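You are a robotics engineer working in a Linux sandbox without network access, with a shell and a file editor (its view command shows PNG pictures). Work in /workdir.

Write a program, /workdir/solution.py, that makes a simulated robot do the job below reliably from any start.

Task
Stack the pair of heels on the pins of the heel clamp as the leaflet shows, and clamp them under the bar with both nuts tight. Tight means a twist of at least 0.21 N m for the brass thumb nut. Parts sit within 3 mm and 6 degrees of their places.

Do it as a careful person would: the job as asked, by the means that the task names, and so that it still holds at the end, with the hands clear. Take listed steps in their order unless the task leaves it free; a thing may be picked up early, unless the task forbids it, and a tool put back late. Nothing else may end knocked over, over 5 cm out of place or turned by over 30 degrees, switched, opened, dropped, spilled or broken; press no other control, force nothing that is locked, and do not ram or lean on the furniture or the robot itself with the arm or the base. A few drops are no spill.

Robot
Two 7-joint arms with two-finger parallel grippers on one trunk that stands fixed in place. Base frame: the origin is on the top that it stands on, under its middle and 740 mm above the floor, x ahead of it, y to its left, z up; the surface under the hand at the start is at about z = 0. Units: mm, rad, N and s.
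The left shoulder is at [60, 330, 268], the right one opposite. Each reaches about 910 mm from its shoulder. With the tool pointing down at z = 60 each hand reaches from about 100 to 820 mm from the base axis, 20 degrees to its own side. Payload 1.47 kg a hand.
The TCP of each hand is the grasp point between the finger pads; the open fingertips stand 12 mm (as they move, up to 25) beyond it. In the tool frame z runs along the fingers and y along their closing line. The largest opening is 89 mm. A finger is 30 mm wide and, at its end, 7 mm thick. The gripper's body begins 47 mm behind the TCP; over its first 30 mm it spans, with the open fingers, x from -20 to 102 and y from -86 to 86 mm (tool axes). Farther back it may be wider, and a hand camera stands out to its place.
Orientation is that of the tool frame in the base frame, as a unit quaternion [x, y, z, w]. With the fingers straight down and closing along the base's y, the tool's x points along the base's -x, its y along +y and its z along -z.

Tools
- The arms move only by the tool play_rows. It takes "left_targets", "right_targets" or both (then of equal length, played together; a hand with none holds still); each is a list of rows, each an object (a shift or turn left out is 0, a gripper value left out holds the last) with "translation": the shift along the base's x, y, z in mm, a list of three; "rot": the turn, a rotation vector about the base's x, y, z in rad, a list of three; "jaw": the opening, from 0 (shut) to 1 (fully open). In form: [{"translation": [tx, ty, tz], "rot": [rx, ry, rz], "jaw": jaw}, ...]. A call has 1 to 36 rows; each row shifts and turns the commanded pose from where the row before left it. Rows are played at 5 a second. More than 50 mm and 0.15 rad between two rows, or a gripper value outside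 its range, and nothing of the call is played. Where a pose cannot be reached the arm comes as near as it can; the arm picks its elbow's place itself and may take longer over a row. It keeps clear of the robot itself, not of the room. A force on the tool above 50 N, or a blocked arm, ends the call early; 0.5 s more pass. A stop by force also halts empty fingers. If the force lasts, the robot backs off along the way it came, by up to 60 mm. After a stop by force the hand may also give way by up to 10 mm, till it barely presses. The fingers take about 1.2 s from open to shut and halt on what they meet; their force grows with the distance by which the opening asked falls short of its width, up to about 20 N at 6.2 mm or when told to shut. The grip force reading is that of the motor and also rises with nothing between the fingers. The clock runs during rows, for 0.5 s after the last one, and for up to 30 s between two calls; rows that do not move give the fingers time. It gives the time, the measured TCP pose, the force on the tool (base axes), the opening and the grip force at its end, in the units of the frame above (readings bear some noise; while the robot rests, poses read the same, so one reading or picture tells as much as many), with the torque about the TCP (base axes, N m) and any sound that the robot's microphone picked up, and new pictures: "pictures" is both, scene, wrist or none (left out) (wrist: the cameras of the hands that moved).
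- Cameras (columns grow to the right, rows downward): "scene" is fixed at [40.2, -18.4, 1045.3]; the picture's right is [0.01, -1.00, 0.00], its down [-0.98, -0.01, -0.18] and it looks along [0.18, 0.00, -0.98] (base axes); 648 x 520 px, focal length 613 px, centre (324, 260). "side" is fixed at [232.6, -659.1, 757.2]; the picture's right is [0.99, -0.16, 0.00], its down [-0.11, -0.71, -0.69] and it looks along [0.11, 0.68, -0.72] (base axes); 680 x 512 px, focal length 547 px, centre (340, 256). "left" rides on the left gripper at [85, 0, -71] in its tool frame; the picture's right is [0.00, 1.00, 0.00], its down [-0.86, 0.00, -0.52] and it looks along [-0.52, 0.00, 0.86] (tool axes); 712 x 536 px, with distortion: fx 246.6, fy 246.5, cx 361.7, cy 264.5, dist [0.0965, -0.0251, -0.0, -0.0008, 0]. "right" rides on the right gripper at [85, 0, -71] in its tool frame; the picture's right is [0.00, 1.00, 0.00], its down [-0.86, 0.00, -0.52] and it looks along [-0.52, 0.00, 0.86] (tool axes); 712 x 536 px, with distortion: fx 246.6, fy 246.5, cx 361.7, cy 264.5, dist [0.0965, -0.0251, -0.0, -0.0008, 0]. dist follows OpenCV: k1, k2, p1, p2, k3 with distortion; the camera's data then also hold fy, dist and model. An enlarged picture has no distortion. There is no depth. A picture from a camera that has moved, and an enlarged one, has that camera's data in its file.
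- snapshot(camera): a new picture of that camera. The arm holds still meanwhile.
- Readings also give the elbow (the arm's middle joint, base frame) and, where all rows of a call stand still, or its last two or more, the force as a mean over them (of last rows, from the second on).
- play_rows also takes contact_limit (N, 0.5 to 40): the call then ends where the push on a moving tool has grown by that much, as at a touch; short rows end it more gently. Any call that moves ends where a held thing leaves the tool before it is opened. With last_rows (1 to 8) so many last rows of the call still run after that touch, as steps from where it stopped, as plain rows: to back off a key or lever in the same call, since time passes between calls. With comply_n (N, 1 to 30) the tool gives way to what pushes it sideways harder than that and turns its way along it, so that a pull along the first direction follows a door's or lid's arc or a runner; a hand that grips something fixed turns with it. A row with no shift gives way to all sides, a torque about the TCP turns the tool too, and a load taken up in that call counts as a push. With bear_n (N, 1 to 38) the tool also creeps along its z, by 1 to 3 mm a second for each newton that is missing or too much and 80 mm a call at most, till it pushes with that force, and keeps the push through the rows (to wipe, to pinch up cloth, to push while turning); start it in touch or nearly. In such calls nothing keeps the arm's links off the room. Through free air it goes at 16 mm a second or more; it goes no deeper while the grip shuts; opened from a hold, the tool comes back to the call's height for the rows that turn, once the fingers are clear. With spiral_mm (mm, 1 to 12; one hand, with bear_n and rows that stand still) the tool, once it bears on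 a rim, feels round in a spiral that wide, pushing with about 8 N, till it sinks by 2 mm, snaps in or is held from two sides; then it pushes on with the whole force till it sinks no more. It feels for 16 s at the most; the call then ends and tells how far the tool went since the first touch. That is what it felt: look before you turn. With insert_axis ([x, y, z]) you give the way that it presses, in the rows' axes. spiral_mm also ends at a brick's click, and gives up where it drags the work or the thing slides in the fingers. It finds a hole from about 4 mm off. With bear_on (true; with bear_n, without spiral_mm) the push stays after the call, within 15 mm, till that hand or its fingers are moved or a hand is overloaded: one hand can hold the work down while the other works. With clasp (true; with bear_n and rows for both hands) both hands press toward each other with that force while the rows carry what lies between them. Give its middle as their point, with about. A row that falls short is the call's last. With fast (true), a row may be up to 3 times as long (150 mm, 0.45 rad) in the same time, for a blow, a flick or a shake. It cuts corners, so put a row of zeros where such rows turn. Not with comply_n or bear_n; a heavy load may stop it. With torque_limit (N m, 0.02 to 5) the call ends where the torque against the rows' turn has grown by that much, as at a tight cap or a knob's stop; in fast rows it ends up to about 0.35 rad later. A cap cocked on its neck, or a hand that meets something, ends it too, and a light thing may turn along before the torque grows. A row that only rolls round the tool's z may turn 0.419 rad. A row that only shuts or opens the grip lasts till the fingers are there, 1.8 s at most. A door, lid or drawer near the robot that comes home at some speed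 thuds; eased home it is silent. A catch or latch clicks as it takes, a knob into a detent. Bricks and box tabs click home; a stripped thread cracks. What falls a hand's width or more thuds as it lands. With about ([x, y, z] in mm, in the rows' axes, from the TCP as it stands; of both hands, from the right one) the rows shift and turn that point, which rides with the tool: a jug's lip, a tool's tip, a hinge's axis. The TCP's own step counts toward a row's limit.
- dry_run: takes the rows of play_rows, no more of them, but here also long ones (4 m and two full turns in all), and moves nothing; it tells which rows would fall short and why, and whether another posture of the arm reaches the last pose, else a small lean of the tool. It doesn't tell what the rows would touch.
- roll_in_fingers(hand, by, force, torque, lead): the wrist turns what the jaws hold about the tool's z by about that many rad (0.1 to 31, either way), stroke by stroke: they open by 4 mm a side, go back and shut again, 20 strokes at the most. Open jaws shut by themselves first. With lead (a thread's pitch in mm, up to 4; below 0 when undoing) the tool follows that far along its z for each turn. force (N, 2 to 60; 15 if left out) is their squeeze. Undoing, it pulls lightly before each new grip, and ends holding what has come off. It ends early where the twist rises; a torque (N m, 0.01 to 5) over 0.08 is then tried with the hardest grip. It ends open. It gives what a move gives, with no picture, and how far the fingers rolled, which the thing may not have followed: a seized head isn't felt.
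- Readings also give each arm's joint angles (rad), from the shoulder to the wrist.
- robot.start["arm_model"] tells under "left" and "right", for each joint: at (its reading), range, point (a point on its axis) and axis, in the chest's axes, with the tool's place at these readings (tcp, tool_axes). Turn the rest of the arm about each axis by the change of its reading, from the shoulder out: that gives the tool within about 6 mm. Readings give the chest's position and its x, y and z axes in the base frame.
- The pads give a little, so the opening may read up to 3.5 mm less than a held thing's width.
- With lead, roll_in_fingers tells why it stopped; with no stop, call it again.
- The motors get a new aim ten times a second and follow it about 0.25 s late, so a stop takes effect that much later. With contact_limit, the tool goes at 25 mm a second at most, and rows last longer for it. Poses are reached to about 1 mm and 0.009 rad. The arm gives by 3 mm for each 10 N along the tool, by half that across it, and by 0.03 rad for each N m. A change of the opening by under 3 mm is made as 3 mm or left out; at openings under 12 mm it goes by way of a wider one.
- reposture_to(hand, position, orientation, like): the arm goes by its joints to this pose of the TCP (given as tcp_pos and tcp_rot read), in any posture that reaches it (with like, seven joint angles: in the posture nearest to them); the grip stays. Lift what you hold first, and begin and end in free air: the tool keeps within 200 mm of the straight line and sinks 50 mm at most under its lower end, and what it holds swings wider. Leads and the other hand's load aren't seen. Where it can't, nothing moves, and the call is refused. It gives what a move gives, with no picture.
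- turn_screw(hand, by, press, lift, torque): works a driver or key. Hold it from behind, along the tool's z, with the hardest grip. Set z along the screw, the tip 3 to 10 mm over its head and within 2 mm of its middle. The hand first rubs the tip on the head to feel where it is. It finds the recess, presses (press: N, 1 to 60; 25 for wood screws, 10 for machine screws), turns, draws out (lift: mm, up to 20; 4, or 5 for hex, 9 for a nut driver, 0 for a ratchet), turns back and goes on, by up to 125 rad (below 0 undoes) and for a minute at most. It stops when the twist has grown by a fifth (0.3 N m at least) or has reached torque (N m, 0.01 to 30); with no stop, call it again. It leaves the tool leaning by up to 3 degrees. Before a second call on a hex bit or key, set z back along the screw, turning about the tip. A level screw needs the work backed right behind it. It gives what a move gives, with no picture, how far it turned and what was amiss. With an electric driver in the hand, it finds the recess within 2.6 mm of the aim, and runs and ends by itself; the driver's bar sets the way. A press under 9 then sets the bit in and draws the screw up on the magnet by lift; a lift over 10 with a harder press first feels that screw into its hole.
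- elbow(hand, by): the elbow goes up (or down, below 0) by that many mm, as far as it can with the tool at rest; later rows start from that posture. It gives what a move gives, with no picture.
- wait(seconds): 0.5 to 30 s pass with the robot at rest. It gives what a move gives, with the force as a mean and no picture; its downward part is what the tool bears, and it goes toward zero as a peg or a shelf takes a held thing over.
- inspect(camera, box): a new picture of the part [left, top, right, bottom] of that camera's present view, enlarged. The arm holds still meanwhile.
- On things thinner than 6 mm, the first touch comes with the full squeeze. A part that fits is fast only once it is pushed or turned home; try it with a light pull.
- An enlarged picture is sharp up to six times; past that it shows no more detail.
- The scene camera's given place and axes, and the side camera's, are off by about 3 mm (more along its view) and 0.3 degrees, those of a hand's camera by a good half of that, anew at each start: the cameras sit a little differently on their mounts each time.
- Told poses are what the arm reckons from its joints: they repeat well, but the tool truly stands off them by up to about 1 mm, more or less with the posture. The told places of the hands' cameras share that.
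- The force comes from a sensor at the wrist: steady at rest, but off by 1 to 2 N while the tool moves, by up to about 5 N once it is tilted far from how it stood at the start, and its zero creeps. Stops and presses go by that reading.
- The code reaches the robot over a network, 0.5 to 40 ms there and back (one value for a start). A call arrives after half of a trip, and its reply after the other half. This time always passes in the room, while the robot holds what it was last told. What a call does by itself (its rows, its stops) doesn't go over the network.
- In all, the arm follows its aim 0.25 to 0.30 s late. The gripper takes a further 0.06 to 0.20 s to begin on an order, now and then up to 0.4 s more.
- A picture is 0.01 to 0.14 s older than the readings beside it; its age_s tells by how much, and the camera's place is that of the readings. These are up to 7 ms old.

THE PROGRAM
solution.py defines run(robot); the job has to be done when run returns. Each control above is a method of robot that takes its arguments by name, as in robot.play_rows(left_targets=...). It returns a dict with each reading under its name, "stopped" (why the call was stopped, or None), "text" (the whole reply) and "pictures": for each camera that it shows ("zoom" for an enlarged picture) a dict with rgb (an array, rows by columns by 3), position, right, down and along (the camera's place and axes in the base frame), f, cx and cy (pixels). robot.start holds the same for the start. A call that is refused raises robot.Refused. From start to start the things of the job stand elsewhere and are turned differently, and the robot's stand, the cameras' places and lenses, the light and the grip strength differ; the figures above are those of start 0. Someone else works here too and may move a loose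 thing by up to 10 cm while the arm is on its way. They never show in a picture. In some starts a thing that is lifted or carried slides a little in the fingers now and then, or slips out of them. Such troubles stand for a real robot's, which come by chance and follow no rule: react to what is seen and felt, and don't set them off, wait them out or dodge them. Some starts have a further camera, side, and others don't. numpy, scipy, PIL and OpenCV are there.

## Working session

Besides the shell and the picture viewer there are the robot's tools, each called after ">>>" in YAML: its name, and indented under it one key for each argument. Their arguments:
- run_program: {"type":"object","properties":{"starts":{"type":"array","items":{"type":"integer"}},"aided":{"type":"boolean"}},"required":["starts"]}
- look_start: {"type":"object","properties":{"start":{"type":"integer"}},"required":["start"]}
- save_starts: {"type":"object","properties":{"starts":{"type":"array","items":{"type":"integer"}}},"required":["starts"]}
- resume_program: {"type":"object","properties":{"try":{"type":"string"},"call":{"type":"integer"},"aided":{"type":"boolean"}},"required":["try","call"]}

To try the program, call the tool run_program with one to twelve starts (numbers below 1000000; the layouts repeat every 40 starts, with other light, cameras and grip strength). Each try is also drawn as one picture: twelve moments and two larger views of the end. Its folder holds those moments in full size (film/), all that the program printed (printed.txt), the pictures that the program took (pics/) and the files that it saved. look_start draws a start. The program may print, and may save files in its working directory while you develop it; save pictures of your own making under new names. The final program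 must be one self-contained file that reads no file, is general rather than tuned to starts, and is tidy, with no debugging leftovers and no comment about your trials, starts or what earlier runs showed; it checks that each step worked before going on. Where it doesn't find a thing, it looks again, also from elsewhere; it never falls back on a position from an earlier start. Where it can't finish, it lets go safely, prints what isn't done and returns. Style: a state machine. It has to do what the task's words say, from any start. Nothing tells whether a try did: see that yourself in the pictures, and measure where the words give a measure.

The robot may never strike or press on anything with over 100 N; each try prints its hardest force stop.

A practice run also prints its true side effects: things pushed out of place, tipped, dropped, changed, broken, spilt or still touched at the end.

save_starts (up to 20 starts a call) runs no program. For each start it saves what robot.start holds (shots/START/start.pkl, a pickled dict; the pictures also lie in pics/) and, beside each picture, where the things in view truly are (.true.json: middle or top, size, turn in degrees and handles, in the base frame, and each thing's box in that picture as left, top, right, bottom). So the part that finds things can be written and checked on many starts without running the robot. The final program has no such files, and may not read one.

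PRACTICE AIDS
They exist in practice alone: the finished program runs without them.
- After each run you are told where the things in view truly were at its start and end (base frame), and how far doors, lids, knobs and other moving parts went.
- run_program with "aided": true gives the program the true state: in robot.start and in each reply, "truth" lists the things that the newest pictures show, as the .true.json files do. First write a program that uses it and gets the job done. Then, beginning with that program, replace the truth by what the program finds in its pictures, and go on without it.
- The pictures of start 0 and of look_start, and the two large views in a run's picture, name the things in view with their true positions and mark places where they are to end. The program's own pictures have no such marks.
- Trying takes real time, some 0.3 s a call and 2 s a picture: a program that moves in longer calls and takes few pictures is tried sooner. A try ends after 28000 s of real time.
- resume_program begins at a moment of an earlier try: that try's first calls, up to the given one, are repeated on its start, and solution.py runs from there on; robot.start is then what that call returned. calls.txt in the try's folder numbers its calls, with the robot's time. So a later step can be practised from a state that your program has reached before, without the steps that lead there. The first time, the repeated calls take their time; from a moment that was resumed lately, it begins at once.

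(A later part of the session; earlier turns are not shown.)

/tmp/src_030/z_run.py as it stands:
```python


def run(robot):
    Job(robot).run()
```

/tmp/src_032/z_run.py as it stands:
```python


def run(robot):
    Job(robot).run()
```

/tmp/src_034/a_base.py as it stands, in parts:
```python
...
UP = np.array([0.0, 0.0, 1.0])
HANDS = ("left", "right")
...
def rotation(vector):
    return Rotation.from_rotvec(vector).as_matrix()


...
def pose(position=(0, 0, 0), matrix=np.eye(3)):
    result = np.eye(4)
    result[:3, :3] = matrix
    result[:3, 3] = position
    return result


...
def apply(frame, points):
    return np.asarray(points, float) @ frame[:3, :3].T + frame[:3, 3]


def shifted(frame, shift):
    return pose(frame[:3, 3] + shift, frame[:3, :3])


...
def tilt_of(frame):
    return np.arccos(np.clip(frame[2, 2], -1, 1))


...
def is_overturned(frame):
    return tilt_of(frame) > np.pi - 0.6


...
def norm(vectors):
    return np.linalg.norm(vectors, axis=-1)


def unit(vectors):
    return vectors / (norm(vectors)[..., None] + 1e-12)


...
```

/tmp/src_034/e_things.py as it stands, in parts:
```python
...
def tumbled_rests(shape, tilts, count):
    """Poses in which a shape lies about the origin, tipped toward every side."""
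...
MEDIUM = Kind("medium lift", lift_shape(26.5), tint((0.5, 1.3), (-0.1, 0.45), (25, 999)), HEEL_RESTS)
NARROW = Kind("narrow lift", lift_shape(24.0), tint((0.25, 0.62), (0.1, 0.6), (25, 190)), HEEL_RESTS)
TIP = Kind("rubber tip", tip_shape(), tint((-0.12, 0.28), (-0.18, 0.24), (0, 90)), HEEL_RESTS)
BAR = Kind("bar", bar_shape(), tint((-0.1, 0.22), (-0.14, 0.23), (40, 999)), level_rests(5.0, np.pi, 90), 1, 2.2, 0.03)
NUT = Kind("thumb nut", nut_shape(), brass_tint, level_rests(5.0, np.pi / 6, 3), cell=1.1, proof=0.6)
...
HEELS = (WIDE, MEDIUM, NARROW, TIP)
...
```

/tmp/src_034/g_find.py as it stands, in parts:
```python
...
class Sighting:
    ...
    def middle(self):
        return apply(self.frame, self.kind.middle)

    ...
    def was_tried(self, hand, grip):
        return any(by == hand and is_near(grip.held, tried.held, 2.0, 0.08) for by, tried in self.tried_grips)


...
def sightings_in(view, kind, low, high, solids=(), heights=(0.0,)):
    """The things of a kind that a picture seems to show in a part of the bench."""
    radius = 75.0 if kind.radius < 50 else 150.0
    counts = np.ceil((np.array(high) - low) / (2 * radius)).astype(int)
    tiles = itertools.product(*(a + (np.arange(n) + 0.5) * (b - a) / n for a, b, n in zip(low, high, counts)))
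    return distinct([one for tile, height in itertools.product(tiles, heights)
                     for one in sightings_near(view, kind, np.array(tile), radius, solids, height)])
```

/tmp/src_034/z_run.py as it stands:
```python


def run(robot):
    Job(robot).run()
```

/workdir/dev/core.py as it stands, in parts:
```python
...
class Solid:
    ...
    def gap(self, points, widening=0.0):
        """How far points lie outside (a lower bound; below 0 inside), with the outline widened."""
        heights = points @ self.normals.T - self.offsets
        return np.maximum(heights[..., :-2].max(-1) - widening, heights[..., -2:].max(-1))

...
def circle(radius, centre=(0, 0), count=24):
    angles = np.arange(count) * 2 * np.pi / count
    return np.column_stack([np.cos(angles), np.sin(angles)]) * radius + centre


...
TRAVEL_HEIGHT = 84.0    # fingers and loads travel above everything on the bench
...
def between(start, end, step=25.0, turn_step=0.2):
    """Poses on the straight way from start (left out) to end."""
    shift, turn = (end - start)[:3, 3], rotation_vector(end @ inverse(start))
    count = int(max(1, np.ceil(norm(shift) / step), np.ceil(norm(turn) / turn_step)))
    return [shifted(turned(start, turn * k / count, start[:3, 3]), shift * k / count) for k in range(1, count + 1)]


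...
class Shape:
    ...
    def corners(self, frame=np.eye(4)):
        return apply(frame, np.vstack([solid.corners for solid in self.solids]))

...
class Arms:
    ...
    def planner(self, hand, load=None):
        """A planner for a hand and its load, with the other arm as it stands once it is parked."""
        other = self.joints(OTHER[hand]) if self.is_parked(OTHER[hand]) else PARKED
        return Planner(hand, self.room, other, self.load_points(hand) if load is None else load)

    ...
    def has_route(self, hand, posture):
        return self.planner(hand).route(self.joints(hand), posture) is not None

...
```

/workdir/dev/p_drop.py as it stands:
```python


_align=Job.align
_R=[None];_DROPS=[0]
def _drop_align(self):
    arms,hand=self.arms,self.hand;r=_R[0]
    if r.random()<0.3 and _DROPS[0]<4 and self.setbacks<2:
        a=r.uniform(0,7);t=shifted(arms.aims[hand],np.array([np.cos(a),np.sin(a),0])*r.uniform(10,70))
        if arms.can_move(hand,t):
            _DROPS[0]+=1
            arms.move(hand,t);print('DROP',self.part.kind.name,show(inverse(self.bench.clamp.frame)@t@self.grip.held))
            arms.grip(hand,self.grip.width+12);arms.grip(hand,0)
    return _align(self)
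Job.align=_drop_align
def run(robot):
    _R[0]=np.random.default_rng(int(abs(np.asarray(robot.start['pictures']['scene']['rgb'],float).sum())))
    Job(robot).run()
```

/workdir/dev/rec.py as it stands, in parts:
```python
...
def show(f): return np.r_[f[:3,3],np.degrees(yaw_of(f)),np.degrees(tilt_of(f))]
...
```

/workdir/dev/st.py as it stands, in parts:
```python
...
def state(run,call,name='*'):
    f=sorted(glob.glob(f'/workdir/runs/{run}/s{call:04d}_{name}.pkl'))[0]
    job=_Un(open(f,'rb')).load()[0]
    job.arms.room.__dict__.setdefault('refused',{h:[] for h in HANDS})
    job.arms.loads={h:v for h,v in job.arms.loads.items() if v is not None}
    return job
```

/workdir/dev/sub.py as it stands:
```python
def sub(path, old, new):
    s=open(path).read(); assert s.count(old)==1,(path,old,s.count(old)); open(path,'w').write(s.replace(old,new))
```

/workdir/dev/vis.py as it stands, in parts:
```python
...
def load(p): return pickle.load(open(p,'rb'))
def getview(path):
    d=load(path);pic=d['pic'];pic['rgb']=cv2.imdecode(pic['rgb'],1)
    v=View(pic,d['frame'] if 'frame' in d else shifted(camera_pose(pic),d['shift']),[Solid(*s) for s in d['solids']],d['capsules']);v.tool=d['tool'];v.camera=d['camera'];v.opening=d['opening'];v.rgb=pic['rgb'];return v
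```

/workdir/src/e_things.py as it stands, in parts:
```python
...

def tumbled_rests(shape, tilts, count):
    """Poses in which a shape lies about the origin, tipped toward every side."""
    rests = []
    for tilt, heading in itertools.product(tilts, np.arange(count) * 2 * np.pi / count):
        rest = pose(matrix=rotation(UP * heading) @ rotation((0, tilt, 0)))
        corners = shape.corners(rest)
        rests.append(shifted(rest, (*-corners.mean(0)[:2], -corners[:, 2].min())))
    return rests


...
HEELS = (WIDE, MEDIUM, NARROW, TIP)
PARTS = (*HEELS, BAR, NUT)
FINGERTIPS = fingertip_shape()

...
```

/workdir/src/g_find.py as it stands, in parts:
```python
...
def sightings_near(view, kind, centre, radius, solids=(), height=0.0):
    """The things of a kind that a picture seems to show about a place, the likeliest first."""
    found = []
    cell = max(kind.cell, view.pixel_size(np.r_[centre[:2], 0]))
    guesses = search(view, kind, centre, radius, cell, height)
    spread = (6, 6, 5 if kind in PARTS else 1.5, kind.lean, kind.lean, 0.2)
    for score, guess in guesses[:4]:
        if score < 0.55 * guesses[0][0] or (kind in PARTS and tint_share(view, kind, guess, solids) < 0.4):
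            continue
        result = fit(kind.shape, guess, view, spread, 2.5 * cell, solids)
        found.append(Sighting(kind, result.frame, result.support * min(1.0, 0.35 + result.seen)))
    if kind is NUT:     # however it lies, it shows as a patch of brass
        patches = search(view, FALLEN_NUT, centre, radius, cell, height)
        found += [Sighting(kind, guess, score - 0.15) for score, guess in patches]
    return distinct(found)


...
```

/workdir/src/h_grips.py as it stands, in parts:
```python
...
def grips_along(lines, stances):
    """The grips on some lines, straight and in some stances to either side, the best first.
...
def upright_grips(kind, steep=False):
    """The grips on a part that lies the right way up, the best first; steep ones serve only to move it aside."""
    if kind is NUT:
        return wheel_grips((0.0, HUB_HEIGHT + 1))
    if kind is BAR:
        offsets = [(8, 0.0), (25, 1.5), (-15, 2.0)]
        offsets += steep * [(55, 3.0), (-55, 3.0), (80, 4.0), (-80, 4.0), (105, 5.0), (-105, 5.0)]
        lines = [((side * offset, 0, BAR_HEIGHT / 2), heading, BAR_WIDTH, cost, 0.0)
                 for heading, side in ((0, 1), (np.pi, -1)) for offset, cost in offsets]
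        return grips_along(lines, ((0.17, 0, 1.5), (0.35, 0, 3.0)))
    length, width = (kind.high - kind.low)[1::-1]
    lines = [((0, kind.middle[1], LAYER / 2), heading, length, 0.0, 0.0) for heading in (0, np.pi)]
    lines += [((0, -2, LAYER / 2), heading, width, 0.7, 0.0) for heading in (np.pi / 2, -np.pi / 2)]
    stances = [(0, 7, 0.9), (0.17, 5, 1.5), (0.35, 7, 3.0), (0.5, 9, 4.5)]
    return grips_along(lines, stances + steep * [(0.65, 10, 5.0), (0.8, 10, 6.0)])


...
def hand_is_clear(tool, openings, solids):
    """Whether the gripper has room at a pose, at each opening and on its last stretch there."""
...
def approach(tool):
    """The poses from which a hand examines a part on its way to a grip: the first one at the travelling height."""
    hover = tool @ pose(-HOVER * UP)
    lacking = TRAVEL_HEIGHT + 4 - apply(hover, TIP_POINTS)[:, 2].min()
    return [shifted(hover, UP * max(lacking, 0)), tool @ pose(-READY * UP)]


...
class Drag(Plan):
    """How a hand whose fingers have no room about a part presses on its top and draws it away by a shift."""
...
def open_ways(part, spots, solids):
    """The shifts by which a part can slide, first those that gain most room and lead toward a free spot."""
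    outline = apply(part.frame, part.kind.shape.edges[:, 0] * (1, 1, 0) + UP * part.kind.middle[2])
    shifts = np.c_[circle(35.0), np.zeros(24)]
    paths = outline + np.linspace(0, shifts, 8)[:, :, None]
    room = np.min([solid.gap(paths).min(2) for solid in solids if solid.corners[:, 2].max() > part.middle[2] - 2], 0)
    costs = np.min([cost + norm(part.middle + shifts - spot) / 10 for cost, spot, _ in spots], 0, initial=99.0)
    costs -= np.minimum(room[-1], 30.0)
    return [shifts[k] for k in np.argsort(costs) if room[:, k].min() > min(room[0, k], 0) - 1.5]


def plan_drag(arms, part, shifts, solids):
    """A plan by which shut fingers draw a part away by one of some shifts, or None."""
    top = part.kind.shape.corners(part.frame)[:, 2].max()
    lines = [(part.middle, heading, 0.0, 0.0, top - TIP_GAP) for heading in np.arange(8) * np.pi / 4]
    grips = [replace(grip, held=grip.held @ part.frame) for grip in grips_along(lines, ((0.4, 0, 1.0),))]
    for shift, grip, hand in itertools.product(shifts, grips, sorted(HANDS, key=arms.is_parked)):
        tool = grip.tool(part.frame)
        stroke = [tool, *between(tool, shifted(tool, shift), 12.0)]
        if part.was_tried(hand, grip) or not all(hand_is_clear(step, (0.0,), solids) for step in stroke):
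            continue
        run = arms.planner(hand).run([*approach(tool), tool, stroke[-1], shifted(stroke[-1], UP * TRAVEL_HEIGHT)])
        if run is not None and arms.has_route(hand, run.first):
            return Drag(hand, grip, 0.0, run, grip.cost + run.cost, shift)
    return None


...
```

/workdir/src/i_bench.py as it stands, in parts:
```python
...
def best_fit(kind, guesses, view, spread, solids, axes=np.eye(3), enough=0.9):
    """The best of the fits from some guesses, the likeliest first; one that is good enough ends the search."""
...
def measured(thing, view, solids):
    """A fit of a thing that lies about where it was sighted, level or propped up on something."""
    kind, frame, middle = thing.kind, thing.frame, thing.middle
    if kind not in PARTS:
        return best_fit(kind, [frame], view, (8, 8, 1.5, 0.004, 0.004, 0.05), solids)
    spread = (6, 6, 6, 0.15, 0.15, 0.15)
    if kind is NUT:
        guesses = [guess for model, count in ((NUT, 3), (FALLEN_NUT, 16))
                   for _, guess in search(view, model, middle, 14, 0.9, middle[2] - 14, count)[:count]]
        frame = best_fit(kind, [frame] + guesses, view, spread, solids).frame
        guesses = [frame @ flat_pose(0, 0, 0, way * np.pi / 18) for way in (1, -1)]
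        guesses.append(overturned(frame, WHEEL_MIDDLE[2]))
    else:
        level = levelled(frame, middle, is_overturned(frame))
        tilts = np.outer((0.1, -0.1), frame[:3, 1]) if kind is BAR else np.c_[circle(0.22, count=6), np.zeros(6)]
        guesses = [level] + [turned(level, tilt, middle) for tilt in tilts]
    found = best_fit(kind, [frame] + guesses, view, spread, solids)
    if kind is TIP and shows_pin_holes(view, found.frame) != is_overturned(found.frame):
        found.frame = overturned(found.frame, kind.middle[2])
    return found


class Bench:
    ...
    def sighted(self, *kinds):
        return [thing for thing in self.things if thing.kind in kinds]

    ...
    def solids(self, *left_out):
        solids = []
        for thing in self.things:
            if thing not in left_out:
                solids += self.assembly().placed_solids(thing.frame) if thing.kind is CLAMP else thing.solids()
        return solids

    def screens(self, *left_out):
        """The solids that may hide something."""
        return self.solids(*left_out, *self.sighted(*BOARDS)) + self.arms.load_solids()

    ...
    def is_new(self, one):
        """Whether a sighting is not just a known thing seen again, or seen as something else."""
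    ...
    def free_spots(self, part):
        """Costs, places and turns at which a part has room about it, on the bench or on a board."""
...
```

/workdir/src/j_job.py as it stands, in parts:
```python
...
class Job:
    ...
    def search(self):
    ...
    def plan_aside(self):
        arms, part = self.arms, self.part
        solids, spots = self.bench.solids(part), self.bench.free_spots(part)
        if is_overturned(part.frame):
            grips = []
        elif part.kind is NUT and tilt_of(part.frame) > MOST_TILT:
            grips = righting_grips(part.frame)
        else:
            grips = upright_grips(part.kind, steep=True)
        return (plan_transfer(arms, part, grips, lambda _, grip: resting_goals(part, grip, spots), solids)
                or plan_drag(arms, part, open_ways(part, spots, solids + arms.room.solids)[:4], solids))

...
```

```bash
cd /workdir; cp -r src /tmp/src_036; cd dev && python3 - <<'EOF'
from sub import sub
sub('../src/h_grips.py','''    return grips_along(lines, stances + steep * [(0.65, 10, 5.0), (0.8, 10, 6.0)])
''','''    more = [(0, 11, 3.5), (0.17, 10, 4.0), (0.26, 10, 4.0), (0.42, 10, 4.8), (0.65, 10, 5.0), (0.8, 10, 6.0)]
    return grips_along(lines, stances + steep * more)
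''')
sub('../src/h_grips.py','''    """The shifts by which a part can slide, first those that gain most room and lead toward a free spot."""
    outline = apply(part.frame, part.kind.shape.edges[:, 0] * (1, 1, 0) + UP * part.kind.middle[2])
    shifts = np.c_[circle(35.0), np.zeros(24)]
    paths = outline + np.linspace(0, shifts, 8)[:, :, None]
    room = np.min([solid.gap(paths).min(2) for solid in solids if solid.corners[:, 2].max() > part.middle[2] - 2], 0)
    costs = np.min([cost + norm(part.middle + shifts - spot) / 10 for cost, spot, _ in spots], 0, initial=99.0)
    costs -= np.minimum(room[-1], 30.0)
    return [shifts[k] for k in np.argsort(costs) if room[:, k].min() > min(room[0, k], 0) - 1.5]
''','''    """The shifts by which a part can slide, first those that end in the open and lead toward a free spot."""
    outline = apply(part.frame, part.kind.shape.edges[:, 0] * (1, 1, 0) + UP * part.kind.middle[2])
    shifts = np.c_[circle(40.0), np.zeros(24)]
    paths = outline + np.linspace(0, shifts, 8)[:, :, None]
    room = np.min([solid.gap(paths).min(2) for solid in solids if solid.corners[:, 2].max() > part.middle[2] - 2], 0)
    costs = np.min([40 * cost + norm(part.middle + shifts - spot) for cost, spot, _ in spots], 0, initial=1e3)
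    costs -= 2 * np.minimum(room[-1], 15.0)
    return [shifts[k] for k in np.argsort(costs) if room[:, k].min() > min(room[0, k], 0) - 1.5]
''')
sub('../src/h_grips.py','''    grips = [replace(grip, held=grip.held @ part.frame) for grip in grips_along(lines, ((0.4, 0, 1.0),))]
    for shift, grip, hand in itertools.product(shifts, grips, sorted(HANDS, key=arms.is_parked)):
        tool = grip.tool(part.frame)
        stroke = [tool, *between(tool, shifted(tool, shift), 12.0)]
        if part.was_tried(hand, grip) or not all(hand_is_clear(step, (0.0,), solids) for step in stroke):
            continue
        run = arms.planner(hand).run([*approach(tool), tool, stroke[-1], shifted(stroke[-1], UP * TRAVEL_HEIGHT)])
        if run is not None and arms.has_route(hand, run.first):
            return Drag(hand, grip, 0.0, run, grip.cost + run.cost, shift)
    return None
''','''    touches = []
    for grip, hand in itertools.product(grips_along(lines, ((0.22, 0, 1.0), (0.42, 0, 2.0))), HANDS):
        grip = replace(grip, held=grip.held @ part.frame)
        tool = grip.tool(part.frame)
        run = hand_is_clear(tool, (0.0,), solids) and arms.planner(hand).run([*approach(tool), tool])
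        if run and not part.was_tried(hand, grip):
            touches.append((grip.cost + run.cost, hand, grip, tool))
    for shift, (cost, hand, grip, tool) in itertools.product(shifts, sorted(touches, key=lambda touch: touch[0])):
        end = shifted(tool, shift)
        if all(hand_is_clear(step, (0.0,), solids) for step in between(tool, end, 12.0)):
            run = arms.planner(hand).run([*approach(tool), tool, end, shifted(end, UP * TRAVEL_HEIGHT)])
            if run is not None and arms.has_route(hand, run.first):
                return Drag(hand, grip, 0.0, run, cost, shift)
    return None
''')
sub('../src/j_job.py','solids + arms.room.solids)[:4], solids))','solids + arms.room.solids), solids))')
sub('../src/a_base.py','tilt_of(frame) > np.pi - 0.6','tilt_of(frame) > 1.9')
sub('../src/e_things.py','''def tumbled_rests(shape, tilts, count):
    """Poses in which a shape lies about the origin, tipped toward every side."""
    rests = []
    for tilt, heading in itertools.product(tilts, np.arange(count) * 2 * np.pi / count):
        rest = pose(matrix=rotation(UP * heading) @ rotation((0, tilt, 0)))
''','''def tumbled_rests(shape, tilts, count, spins=(0.0,)):
    """Poses in which a shape lies about the origin, spun about its own axis and tipped toward every side."""
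    rests = []
    for tilt, heading, spin in itertools.product(tilts, np.arange(count) * 2 * np.pi / count, spins):
        rest = pose(matrix=rotation(UP * heading) @ rotation((0, tilt, 0)) @ rotation(UP * spin))
''')
sub('../src/e_things.py','''PARTS = (*HEELS, BAR, NUT)
''','''LEANING = {kind: replace(kind, rests=tumbled_rests(kind.shape, (0.6, 1.0), 20, np.arange(24) * np.pi / 12))
           for kind in HEELS}
PARTS = (*HEELS, BAR, NUT)
''')
sub('../src/g_find.py','''    guesses = search(view, kind, centre, radius, cell, height)
    spread = (6, 6, 5 if kind in PARTS else 1.5, kind.lean, kind.lean, 0.2)
    for score, guess in guesses[:4]:
''','''    guesses = search(view, kind, centre, radius, cell, height)[:4]
    if kind in HEELS and height:
        guesses += search(view, LEANING[kind], centre, radius, 1.3 * cell, height - 14)[:3]
    spread = (6, 6, 5 if kind in PARTS else 1.5, kind.lean, kind.lean, 0.2)
    for score, guess in guesses:
''')
sub('../src/i_bench.py','''    found = best_fit(kind, [frame] + guesses, view, spread, solids)
    if kind is TIP''','''    found = best_fit(kind, [frame] + guesses, view, spread, solids)
    if kind in HEELS and found.support < 0.72:
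        guesses = [shifted(level, unit(middle - view.eye) * way) for way in (14, -14)]
        guesses += [guess for _, guess in search(view, LEANING[kind], middle, 16, 1.8, middle[2] - 20, 16)[:16]]
        found = best_fit(kind, [found.frame] + guesses, view, spread, solids)
    if kind is TIP''')
EOF
cd ..; ./build.sh dev/rec.py dev/p_drop.py; cat > dev/t58.py <<'EOF'
from st import *
def test(run,c,kind,far,close,place):
    J=state(run,c,'search');B=J.bench;scr=B.screens()
    for n in far:
        v=getview(f'/workdir/runs/{run}/v{n:03d}.pkl');t=time.time()
        S=sightings_in(v,kind,np.array(place)-150,np.array(place)+150,scr,(0.,22.,45.))
        print(run,n,f'{time.time()-t:.1f}s')
        for s in S[:4]:
            t=time.time();r=measured(s,v,scr);print('   ',show(s.frame),f'{s.score:.2f}',B.is_new(s),'->',show(r.frame),f'{r.support:.2f} {r.seen:.2f} {time.time()-t:.1f}s')
    for n,g in close:
        v=getview(f'/workdir/runs/{run}/v{n:03d}.pkl');t=time.time()
        F=[f for f in load(f'/workdir/runs/{run}/fits.pkl') if f[1]==[n]][0]
        r=measured(Sighting(kind,F[2],0),v,scr);print('  close',n,show(F[2]),'->',show(r.frame),f'{r.support:.2f} {r.seen:.2f} {time.time()-t:.1f}s')
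test('036_start350',96,MEDIUM,(47,49,50),((48,0),(51,0)),(220,-60))
test('036_start344',288,TIP,(95,96,100,101),((97,0),(102,0),(103,0),(107,0)),(252,63))
EOF
cd dev; python3 t58.py; cat > t59.py <<'EOF'
from st import *
for run,c,k in (('036_start323',238,TIP),('036_start323',262,TIP),('034_start275',186,NARROW)):
    J=state(run,c,'choose');A=J.arms;B=J.bench;J.part=part=B.sighted(k)[0];t=time.time()
    p=J.plan_aside();print(show(part.frame),p and (type(p).__name__,p.hand,p.grip.cost,getattr(p,'shift',0),show(p.grip.tool(part.frame)),p.cost),time.time()-t)
    t=time.time();spots=B.free_spots(part);s=B.solids(part);w=open_ways(part,spots,s+A.room.solids);p=plan_drag(A,part,w,s)
    print('  drag',np.round(w[:5])[:,:2].tolist(),p and (p.hand,p.grip.cost,p.shift),time.time()-t)
EOF
python3 t59.py
```

```text
036_start350 47 27.8s
    [220.08 -68.45  29.8  -91.1   38.02] 0.90 True -> [220.04 -68.53  30.53 -91.03  39.13] 0.93 0.95 0.3s
036_start350 49 20.7s
    [218.6  -71.17  26.94 -89.76  38.84] 0.87 True -> [219.07 -70.22  28.28 -90.71  39.09] 0.88 0.97 0.6s
036_start350 50 24.4s
    [218.47 -68.39  28.11 -90.55  37.82] 0.89 True -> [218.83 -68.56  29.18 -90.72  38.56] 0.90 0.92 0.1s
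  close 48 [219.95 -71.31  29.34 -84.57   6.53] -> [220.37 -68.84  30.71 -91.34  39.18] 0.94 0.95 2.7s
  close 51 [217.68 -72.21  23.5  -73.8    4.21] -> [219.67 -68.31  31.09 -91.1   39.19] 0.93 0.93 2.3s
036_start344 95 26.1s
    [253.06  63.09  44.51 173.42  26.88] 0.70 True -> [252.06  63.22  39.1  173.16   6.24] 0.87 0.53 1.8s
    [365.74  39.85  31.86 171.5   51.53] 0.67 True -> [366.19  39.5   30.59 179.2   51.57] 0.90 1.00 1.8s
036_start344 96 21.1s
    [250.76  68.88  51.87 172.48  30.21] 0.75 True -> [250.77  68.63  51.3  172.87  27.45] 0.76 0.98 0.7s
    [ 358.43   48.44   50.86 -130.98   54.02] 0.52 True -> [ 358.35   48.44   50.82 -131.94   53.54] 0.52 1.00 3.0s
    [212.38  74.91  30.62 -49.12  63.21] 0.26 True -> [212.81  74.35  28.81 -51.14  62.56] 0.37 0.54 2.7s
036_start344 100 20.1s
    [365.75  40.37  34.16 176.15  52.08] 0.74 True -> [366.26  39.61  30.62 179.2   51.64] 0.89 1.00 1.6s
    [ 254.99   61.43   47.07 -176.39   32.86] 0.64 True -> [252.14  63.49  39.36 173.17   2.18] 0.76 0.86 1.3s
036_start344 101 27.7s
    [251.54  66.26  47.12 178.15  26.2 ] 0.70 True -> [251.46  66.14  46.23 178.34  22.94] 0.73 0.89 1.6s
    [364.93  41.9   34.81 144.37  52.33] 0.58 True -> [364.49  42.55  36.21 145.11  52.3 ] 0.56 1.00 3.7s
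    [212.3   76.9   31.07 -49.14  63.03] 0.26 True -> [201.18  59.22  30.91 -10.12  29.25] 0.47 0.83 4.3s
  close 97 [252.04  69.02  50.13 174.77   8.19] -> [252.96  69.96  53.64 173.62  12.17] 0.62 0.94 4.7s
  close 102 [252.74  69.2   50.68 174.5    8.6 ] -> [252.45  70.21  54.03 171.63  19.6 ] 0.64 1.00 5.7s
  close 103 [252.45  70.2   54.02 171.67  19.64] -> [249.61  66.57  48.77 173.75   8.59] 0.73 0.94 1.6s
  close 107 [252.02  69.92  51.45 174.39   8.54] -> [252.89  70.56  53.79 173.65  12.78] 0.67 0.94 6.1s
[ 176.06 -311.94    0.37   24.49    0.33] ('Drag', 'left', 1.0, array([ -0., -40.,   0.]), array([ 182.83, -311.93,   34.35,  180.  ,  167.39]), np.float64(2.019088133123765)) 19.03986692428589
  drag [[-0.0, -40.0], [10.0, -39.0], [-10.0, -39.0], [-20.0, -35.0], [20.0, -35.0]] ('left', 1.0, array([ -0., -40.,   0.])) 10.170762538909912
[ 172.54 -334.82    0.4    25.38    0.45] ('Drag', 'right', 2.0, array([ 20.  , -34.64,   0.  ]), array([ 186.51, -334.8 ,   35.39, -180.  ,  155.94]), np.float64(2.173124115547078)) 16.18959617614746
  drag [[10.0, -39.0], [-0.0, -40.0], [-10.0, -39.0], [20.0, -35.0], [-20.0, -35.0]] ('right', 2.0, array([ 20.  , -34.64,   0.  ])) 12.645807266235352
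[ 389.3  -308.64   14.25 -173.49    0.69] ('Drag', 'right', 0.0, array([ -0., -40.,   0.]), array([ 389.45, -309.6 ,   46.81,   49.4 ,  180.  ]), np.float64(4.6015885571062376e-05)) 13.040008068084717
  drag [[-0.0, -40.0], [10.0, -39.0], [20.0, -35.0], [28.0, -28.0], [-10.0, -39.0]] ('right', 0.0, array([ -0., -40.,   0.])) 14.772740364074707
```

```bash
cd /workdir; ls; wc -l src/*.py; cat build.sh; ls runs | tail -15
```

```text
build.sh
dev
log.txt
pics
runs
shots
solution.py
src
start0
view
   110 src/a_base.py
    82 src/b_solid.py
   296 src/c_arm.py
   266 src/d_vision.py
   178 src/e_things.py
   208 src/f_arms.py
    74 src/g_find.py
   305 src/h_grips.py
   262 src/i_bench.py
   511 src/j_job.py
     4 src/z_run.py
  2296 total
#!/bin/bash
# usage: build.sh [extra dev file]
cd /workdir; cat src/[a-y]_*.py > dev/core.py
if [ -n "$1" ]; then cat dev/core.py "$@" > solution.py; else cat dev/core.py src/z_run.py > solution.py; fi
034_start279
034_start304
035_start275
036_start253
036_start275
036_start279
036_start320
036_start321
036_start323
036_start325
036_start327
036_start332
036_start338
036_start344
036_start350
```

```bash
cd /workdir; cat src/i_bench.py
```

```text
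# --------------------------------------------------------------------------- the bench

STATIONS = tuple(flat_pose(side * STATION_X, 0, PLATE_TOP) for side in (1, -1))

# The leaflet's steps in their order: what goes on, and its seats in the clamp's frame.
STEPS = (*((kind, [shifted(station, UP * LAYER * layer) for station in STATIONS])
           for layer, kind in enumerate(HEELS)),
         (BAR, [flat_pose(0, 0, POST_TOP)]),
         (NUT, [flat_pose(side * STUD_X, 0, POST_TOP + BAR_HEIGHT) for side in (1, -1)]))


def surroundings(kind, frame, margin):
    """The corners of a box about a thing, for a picture to take in."""
    margins = margin * np.array([1, 1, 0.3])
    return apply(frame, box_points(kind.low - margins, kind.high + margins))


def turned_like(kind, frame, model):
    """Of the poses in which a thing looks the same, the one that is turned most like a model."""
    period = {BAR: np.pi, NUT: np.pi / 6}.get(kind, 2 * np.pi)
    turn = yaw_of(inverse(frame) @ model)
    return frame @ flat_pose(0, 0, 0, turn - wrap(turn, period))


def best_fit(kind, guesses, view, spread, solids, axes=np.eye(3), enough=0.9):
    """The best of the fits from some guesses, the likeliest first; one that is good enough ends the search."""
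    best = close = fit(kind.shape, guesses[0], view, spread, 1.5, solids, axes)
    for guess in guesses:
        found = fit(kind.shape, guess, view, spread, 5.0, solids, axes)
        found = fit(kind.shape, found.frame, view, spread, 2.0, solids, axes)
        if found.support > max(best.support, close.support + 0.05) or is_near(found.frame, best.frame, 0.5, 0.01):
            best = found
        if best.support > enough:
            break
    return best


def measured(thing, view, solids):
    """A fit of a thing that lies about where it was sighted, level or propped up on something."""
    kind, frame, middle = thing.kind, thing.frame, thing.middle
    if kind not in PARTS:
        return best_fit(kind, [frame], view, (8, 8, 1.5, 0.004, 0.004, 0.05), solids)
    spread = (6, 6, 6, 0.15, 0.15, 0.15)
    if kind is NUT:
        guesses = [guess for model, count in ((NUT, 3), (FALLEN_NUT, 16))
                   for _, guess in search(view, model, middle, 14, 0.9, middle[2] - 14, count)[:count]]
        frame = best_fit(kind, [frame] + guesses, view, spread, solids).frame
        guesses = [frame @ flat_pose(0, 0, 0, way * np.pi / 18) for way in (1, -1)]
        guesses.append(overturned(frame, WHEEL_MIDDLE[2]))
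    else:
        level = levelled(frame, middle, is_overturned(frame))
        tilts = np.outer((0.1, -0.1), frame[:3, 1]) if kind is BAR else np.c_[circle(0.22, count=6), np.zeros(6)]
        guesses = [level] + [turned(level, tilt, middle) for tilt in tilts]
    found = best_fit(kind, [frame] + guesses, view, spread, solids)
    if kind in HEELS and found.support < 0.72:
        guesses = [shifted(level, unit(middle - view.eye) * way) for way in (14, -14)]
        guesses += [guess for _, guess in search(view, LEANING[kind], middle, 16, 1.8, middle[2] - 20, 16)[:16]]
        found = best_fit(kind, [found.frame] + guesses, view, spread, solids)
    if kind is TIP and shows_pin_holes(view, found.frame) != is_overturned(found.frame):
        found.frame = overturned(found.frame, kind.middle[2])
    return found


class Bench:
    """What is known to lie on the bench and to sit on the clamp."""

    def __init__(self, arms):
        self.arms = arms
        self.things = []
        self.mounted = []       # (kind, seat) of each part on the clamp
        self.middle = 0.0       # the y of the work place, in front of the leaflet

    def sighted(self, *kinds):
        return [thing for thing in self.things if thing.kind in kinds]

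    @property
    def clamp(self):
        return self.sighted(CLAMP)[0]

    def count_mounted(self, kind):
        return sum(mounted is kind for mounted, _ in self.mounted)

    def missing(self, kind):
        return kind.count - len(self.sighted(kind)) - self.count_mounted(kind)

    def next_step(self):
        """The first kind of part that still has open seats, and those seats."""
        for kind, seats in STEPS:
            seats = [seat for seat in seats if not any(seat is taken for _, taken in self.mounted)]
            if seats:
                return kind, seats
        return None, []

    def seat_of(self, part):
        """The open seat that a part sits on (a nut: anywhere on the thread above it), or None."""
        for seat in self.next_step()[1]:
            offset = inverse(self.clamp.frame @ seat) @ turned_like(part.kind, part.frame, self.clamp.frame)
            if part.kind is NUT:
                offset = flat_pose(0, 0, -np.clip(offset[2, 3], 0, THREAD_TOP - seat[2, 3])) @ offset
                offset = offset @ flat_pose(0, 0, 0, -yaw_of(offset))
            if is_near(offset, np.eye(4), 2.2, 0.07):
                return seat
        return None

    def mount(self, part, seat):
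        self.things.remove(part)
        self.mounted.append((part.kind, seat))

    def assembly(self):
        """The clamp's shape with what is mounted on it."""
        shape = Shape().add(CLAMP.shape, np.eye(4), 1.0)
        for kind, seat in self.mounted:
            shape.add(kind.shape, seat, 0.0 if kind is NUT else 0.4)
        return shape

    def solids(self, *left_out):
        solids = []
        for thing in self.things:
            if thing not in left_out:
                solids += self.assembly().placed_solids(thing.frame) if thing.kind is CLAMP else thing.solids()
        return solids

    def screens(self, *left_out):
        """The solids that may hide something."""
        return self.solids(*left_out, *self.sighted(*BOARDS)) + self.arms.load_solids()

    def model(self, kind):
        """A kind of thing as it looks by now."""
        return replace(CLAMP, shape=self.assembly()) if kind is CLAMP else kind

    def is_new(self, one):
        """Whether a sighting is not just a known thing seen again, or seen as something else."""
        if one.kind not in PARTS:
            return all(norm(one.middle - two.middle) > 100 for two in self.sighted(CLAMP, *BOARDS))
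        solids = [solid for part in self.sighted(*PARTS) for solid in part.solids()]
        for clamp, (kind, seat) in itertools.product(self.sighted(CLAMP), self.mounted):
            solids += kind.shape.placed_solids(clamp.frame @ seat)
        return (all(solid.gap(one.middle) > 0 for solid in solids)
                and all(norm(one.middle - two.middle) > 20 for two in self.sighted(one.kind)))

    def is_mark(self, one):
        """Whether a sighting is one of the heel marks on the clamp's plate, taken for a lift."""
        marks = [clamp.frame @ station for clamp in self.sighted(CLAMP) for station in STATIONS]
        return (one.kind is WIDE and any(is_near(one.frame, mark, 30.0, 0.15) for mark in marks)
                and self.seat_of(one) is None)

    def measure(self, camera, thing):
        """Bring a thing's pose up to date from a close picture.  Gives whether the picture bears it out."""
        view = self.arms.look(camera, surroundings(thing.kind, thing.frame, 15))
        screens = self.screens(thing)
        found = measured(replace(thing, kind=self.model(thing.kind)), view, screens)
        if found.support * (found.seen if thing.kind in BOARDS else 1.0) < thing.kind.proof or found.seen < 0.4:
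            return False
        if thing.kind in HEELS and tint_share(view, thing.kind, found.frame, screens) < 0.4:
            return False
        thing.frame, thing.score = turned_like(thing.kind, found.frame, thing.frame), found.support
        return True

    def forget_boards_about(self, part):
        """There is no board where a close picture shows a part on the bare bench."""
        foot = part.middle - UP * (part.kind.middle[2] - LAYER / 2)
        for board in self.sighted(*BOARDS):
            if board.solids()[0].gap(foot) < -2:
                self.things.remove(board)

    def raise_onto_support(self, thing, eye):
        """A far picture tells the distance poorly: a thing that seems sunk into what it lies on is nearer."""
        corners = thing.kind.shape.corners(thing.frame)
        floors = np.zeros(len(corners))
        for board in self.sighted(*BOARDS):
            floors[(np.abs(apply(inverse(board.frame), corners)) < board.kind.high - 4)[:, :2].all(1)] = LAYER
        ray = eye - thing.middle
        thing.frame = shifted(thing.frame, ray / ray[2] * max((floors - corners[:, 2]).max(), 0.0))

    def scan(self, camera, low, high, kinds=(CLAMP, *BOARDS, *PARTS), heights=(0.0,)):
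        """Look over a part of the bench for missing things, and then closely at each that seems to be there."""
        view = self.arms.look(camera, box_points((*low, 0), (*high, 0)))
        for kind in filter(self.missing, kinds):
            least = 0.55 if kind in BOARDS else 0.42
            for one in sightings_in(view, self.model(kind), low, high, self.screens(), heights)[:kind.count + 2]:
                one.kind = kind
                if self.missing(kind) and one.score > least and self.is_new(one):
                    if self.measure(camera, one) and self.is_new(one):
                        self.things.append(one)
                        self.raise_onto_support(one, view.eye)
                    self.things = [thing for thing in self.things if not self.is_mark(thing)]
        self.arms.room.take_in(np.array([thing.middle for thing in self.things] + [np.zeros(3)]), 200.0)

    def overlook(self, place, height, headings):
        """Bring a hand's camera over a place, from the first heading that allows it.  Gives that hand, or None."""
        arms = self.arms
        hands = list(arms.loads) or HANDS
        for back, heading in itertools.product((0, 70, 140), headings):
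            tool = pointing_down((*place + back * np.array([np.cos(heading), np.sin(heading)]), height), heading)
            runs = {hand: arms.planner(hand).run([tool], arms.joints(hand)) for hand in hands}
            costs = {hand: run.cost + 0.5 * arms.is_parked(hand) for hand, run in runs.items()
                     if run and arms.has_route(hand, run.first)}
            if costs:
                hand = min(costs, key=costs.get)
                arms.go(hand, runs[hand].first)
                return hand
        return None

    def survey(self, offsets=(-290, 0, 290), x=320.0, headings=(0.0, 0.6, -0.6)):
        """Bring a camera over one stretch of the bench after another; yields the camera and the stretch."""
        for y in self.middle + np.array(offsets):
            hand = self.overlook(np.array([x, y]), 300.0, headings)
            if hand is not None:
                yield hand, (x - 270, y - 200), (x + 180, y + 200)

    def outlooks(self, place):
        """Like survey: first about a place, if one is given, and then over all the bench from other sides."""
        if place is not None:
            for turn in (0.0, 1.3, -1.3):
                hand = self.overlook(place, 230.0, turn + np.array([0.0, 0.5, -0.5]))
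                if hand is not None:
                    yield hand, place - 150, place + 150
        yield from self.survey((150, -150, -450, 400), 260.0)
        for hand in HANDS:
            if hand not in self.arms.loads:
                self.arms.park(hand)
        fixed_cameras = sorted(set(self.arms.lenses) - set(HANDS))
        for camera, y, x in itertools.product(fixed_cameras, (-300, 0, 300, -600), (350, 50)):
            yield camera, (x - 150, self.middle + y - 150), (x + 150, self.middle + y + 150)
        yield from self.survey((-290, 0, 290), 300.0, (1.2, -1.2, 0.6, -0.6))

    def locate_clamp(self, camera):
        """Bring the clamp's pose up to date from a close picture.  Gives whether the picture bears it out."""
        view = self.arms.look(camera, surroundings(CLAMP, self.clamp.frame, 5))
        standing = flat_pose(*self.clamp.frame[:2, 3], 0, yaw_of(self.clamp.frame))
        found = fit(self.assembly(), standing, view, (3, 3, 0.7, 0.003, 0.003, 0.02), 3.0, self.screens(self.clamp))
        unmoved = is_near(found.frame, standing, 2.0, 0.012)
        if found.support < CLAMP.proof or found.seen < (0.2 if unmoved else 0.4):
            return False
        self.clamp.frame = found.frame
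        return True

    def free_spots(self, part):
        """Costs, places and turns at which a part has room about it, on the bench or on a board."""
        spots = np.array([(x, self.middle + y, LAYER / 2) for x in range(180, 400, 20) for y in range(-320, 321, 20)])
        from_robot = np.min([norm(spots[:, :2] - (60, y)) for y in (-330, 0, 330)], 0)
        outline = (part.kind.points(levelled(part.frame, part.middle)) - part.middle) * (1, 1, 0)
        solids, chosen = self.solids(part, *self.sighted(*BOARDS)) + self.arms.room.solids, []
        for turn in (0, 0.8, -0.8, 1.6, -1.6, np.pi):
            points = spots[:, None] + outline @ rotation(UP * turn).T
            room = np.min([solid.gap(points + UP * height).min(1) for solid in solids for height in (0, 8)], 0)
            places = spots * (1, 1, 0)
            for board in self.sighted(*BOARDS):
                gaps = (np.abs(apply(inverse(board.frame), points)) - board.kind.high)[..., :2].max(2)
                on_board = gaps.max(1) < 0
                room = np.minimum(room, np.where(on_board, 99, gaps.min(1)))
                places[on_board, 2] = LAYER
            costs = (norm(spots - part.middle) / 400 + abs(turn) / 4 + np.maximum(240 - from_robot, 0) / 30
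                     + np.maximum(40 - room, 0) / 20 + 2 * (room < 18) + 99 * (room < 12))
            for _ in range(5):
                best = costs.argmin()
                if costs[best] < 99:
                    chosen.append((costs[best], places[best], turn))
                costs = costs + 99 * (norm(spots - spots[best]) < 70)
        return chosen
```

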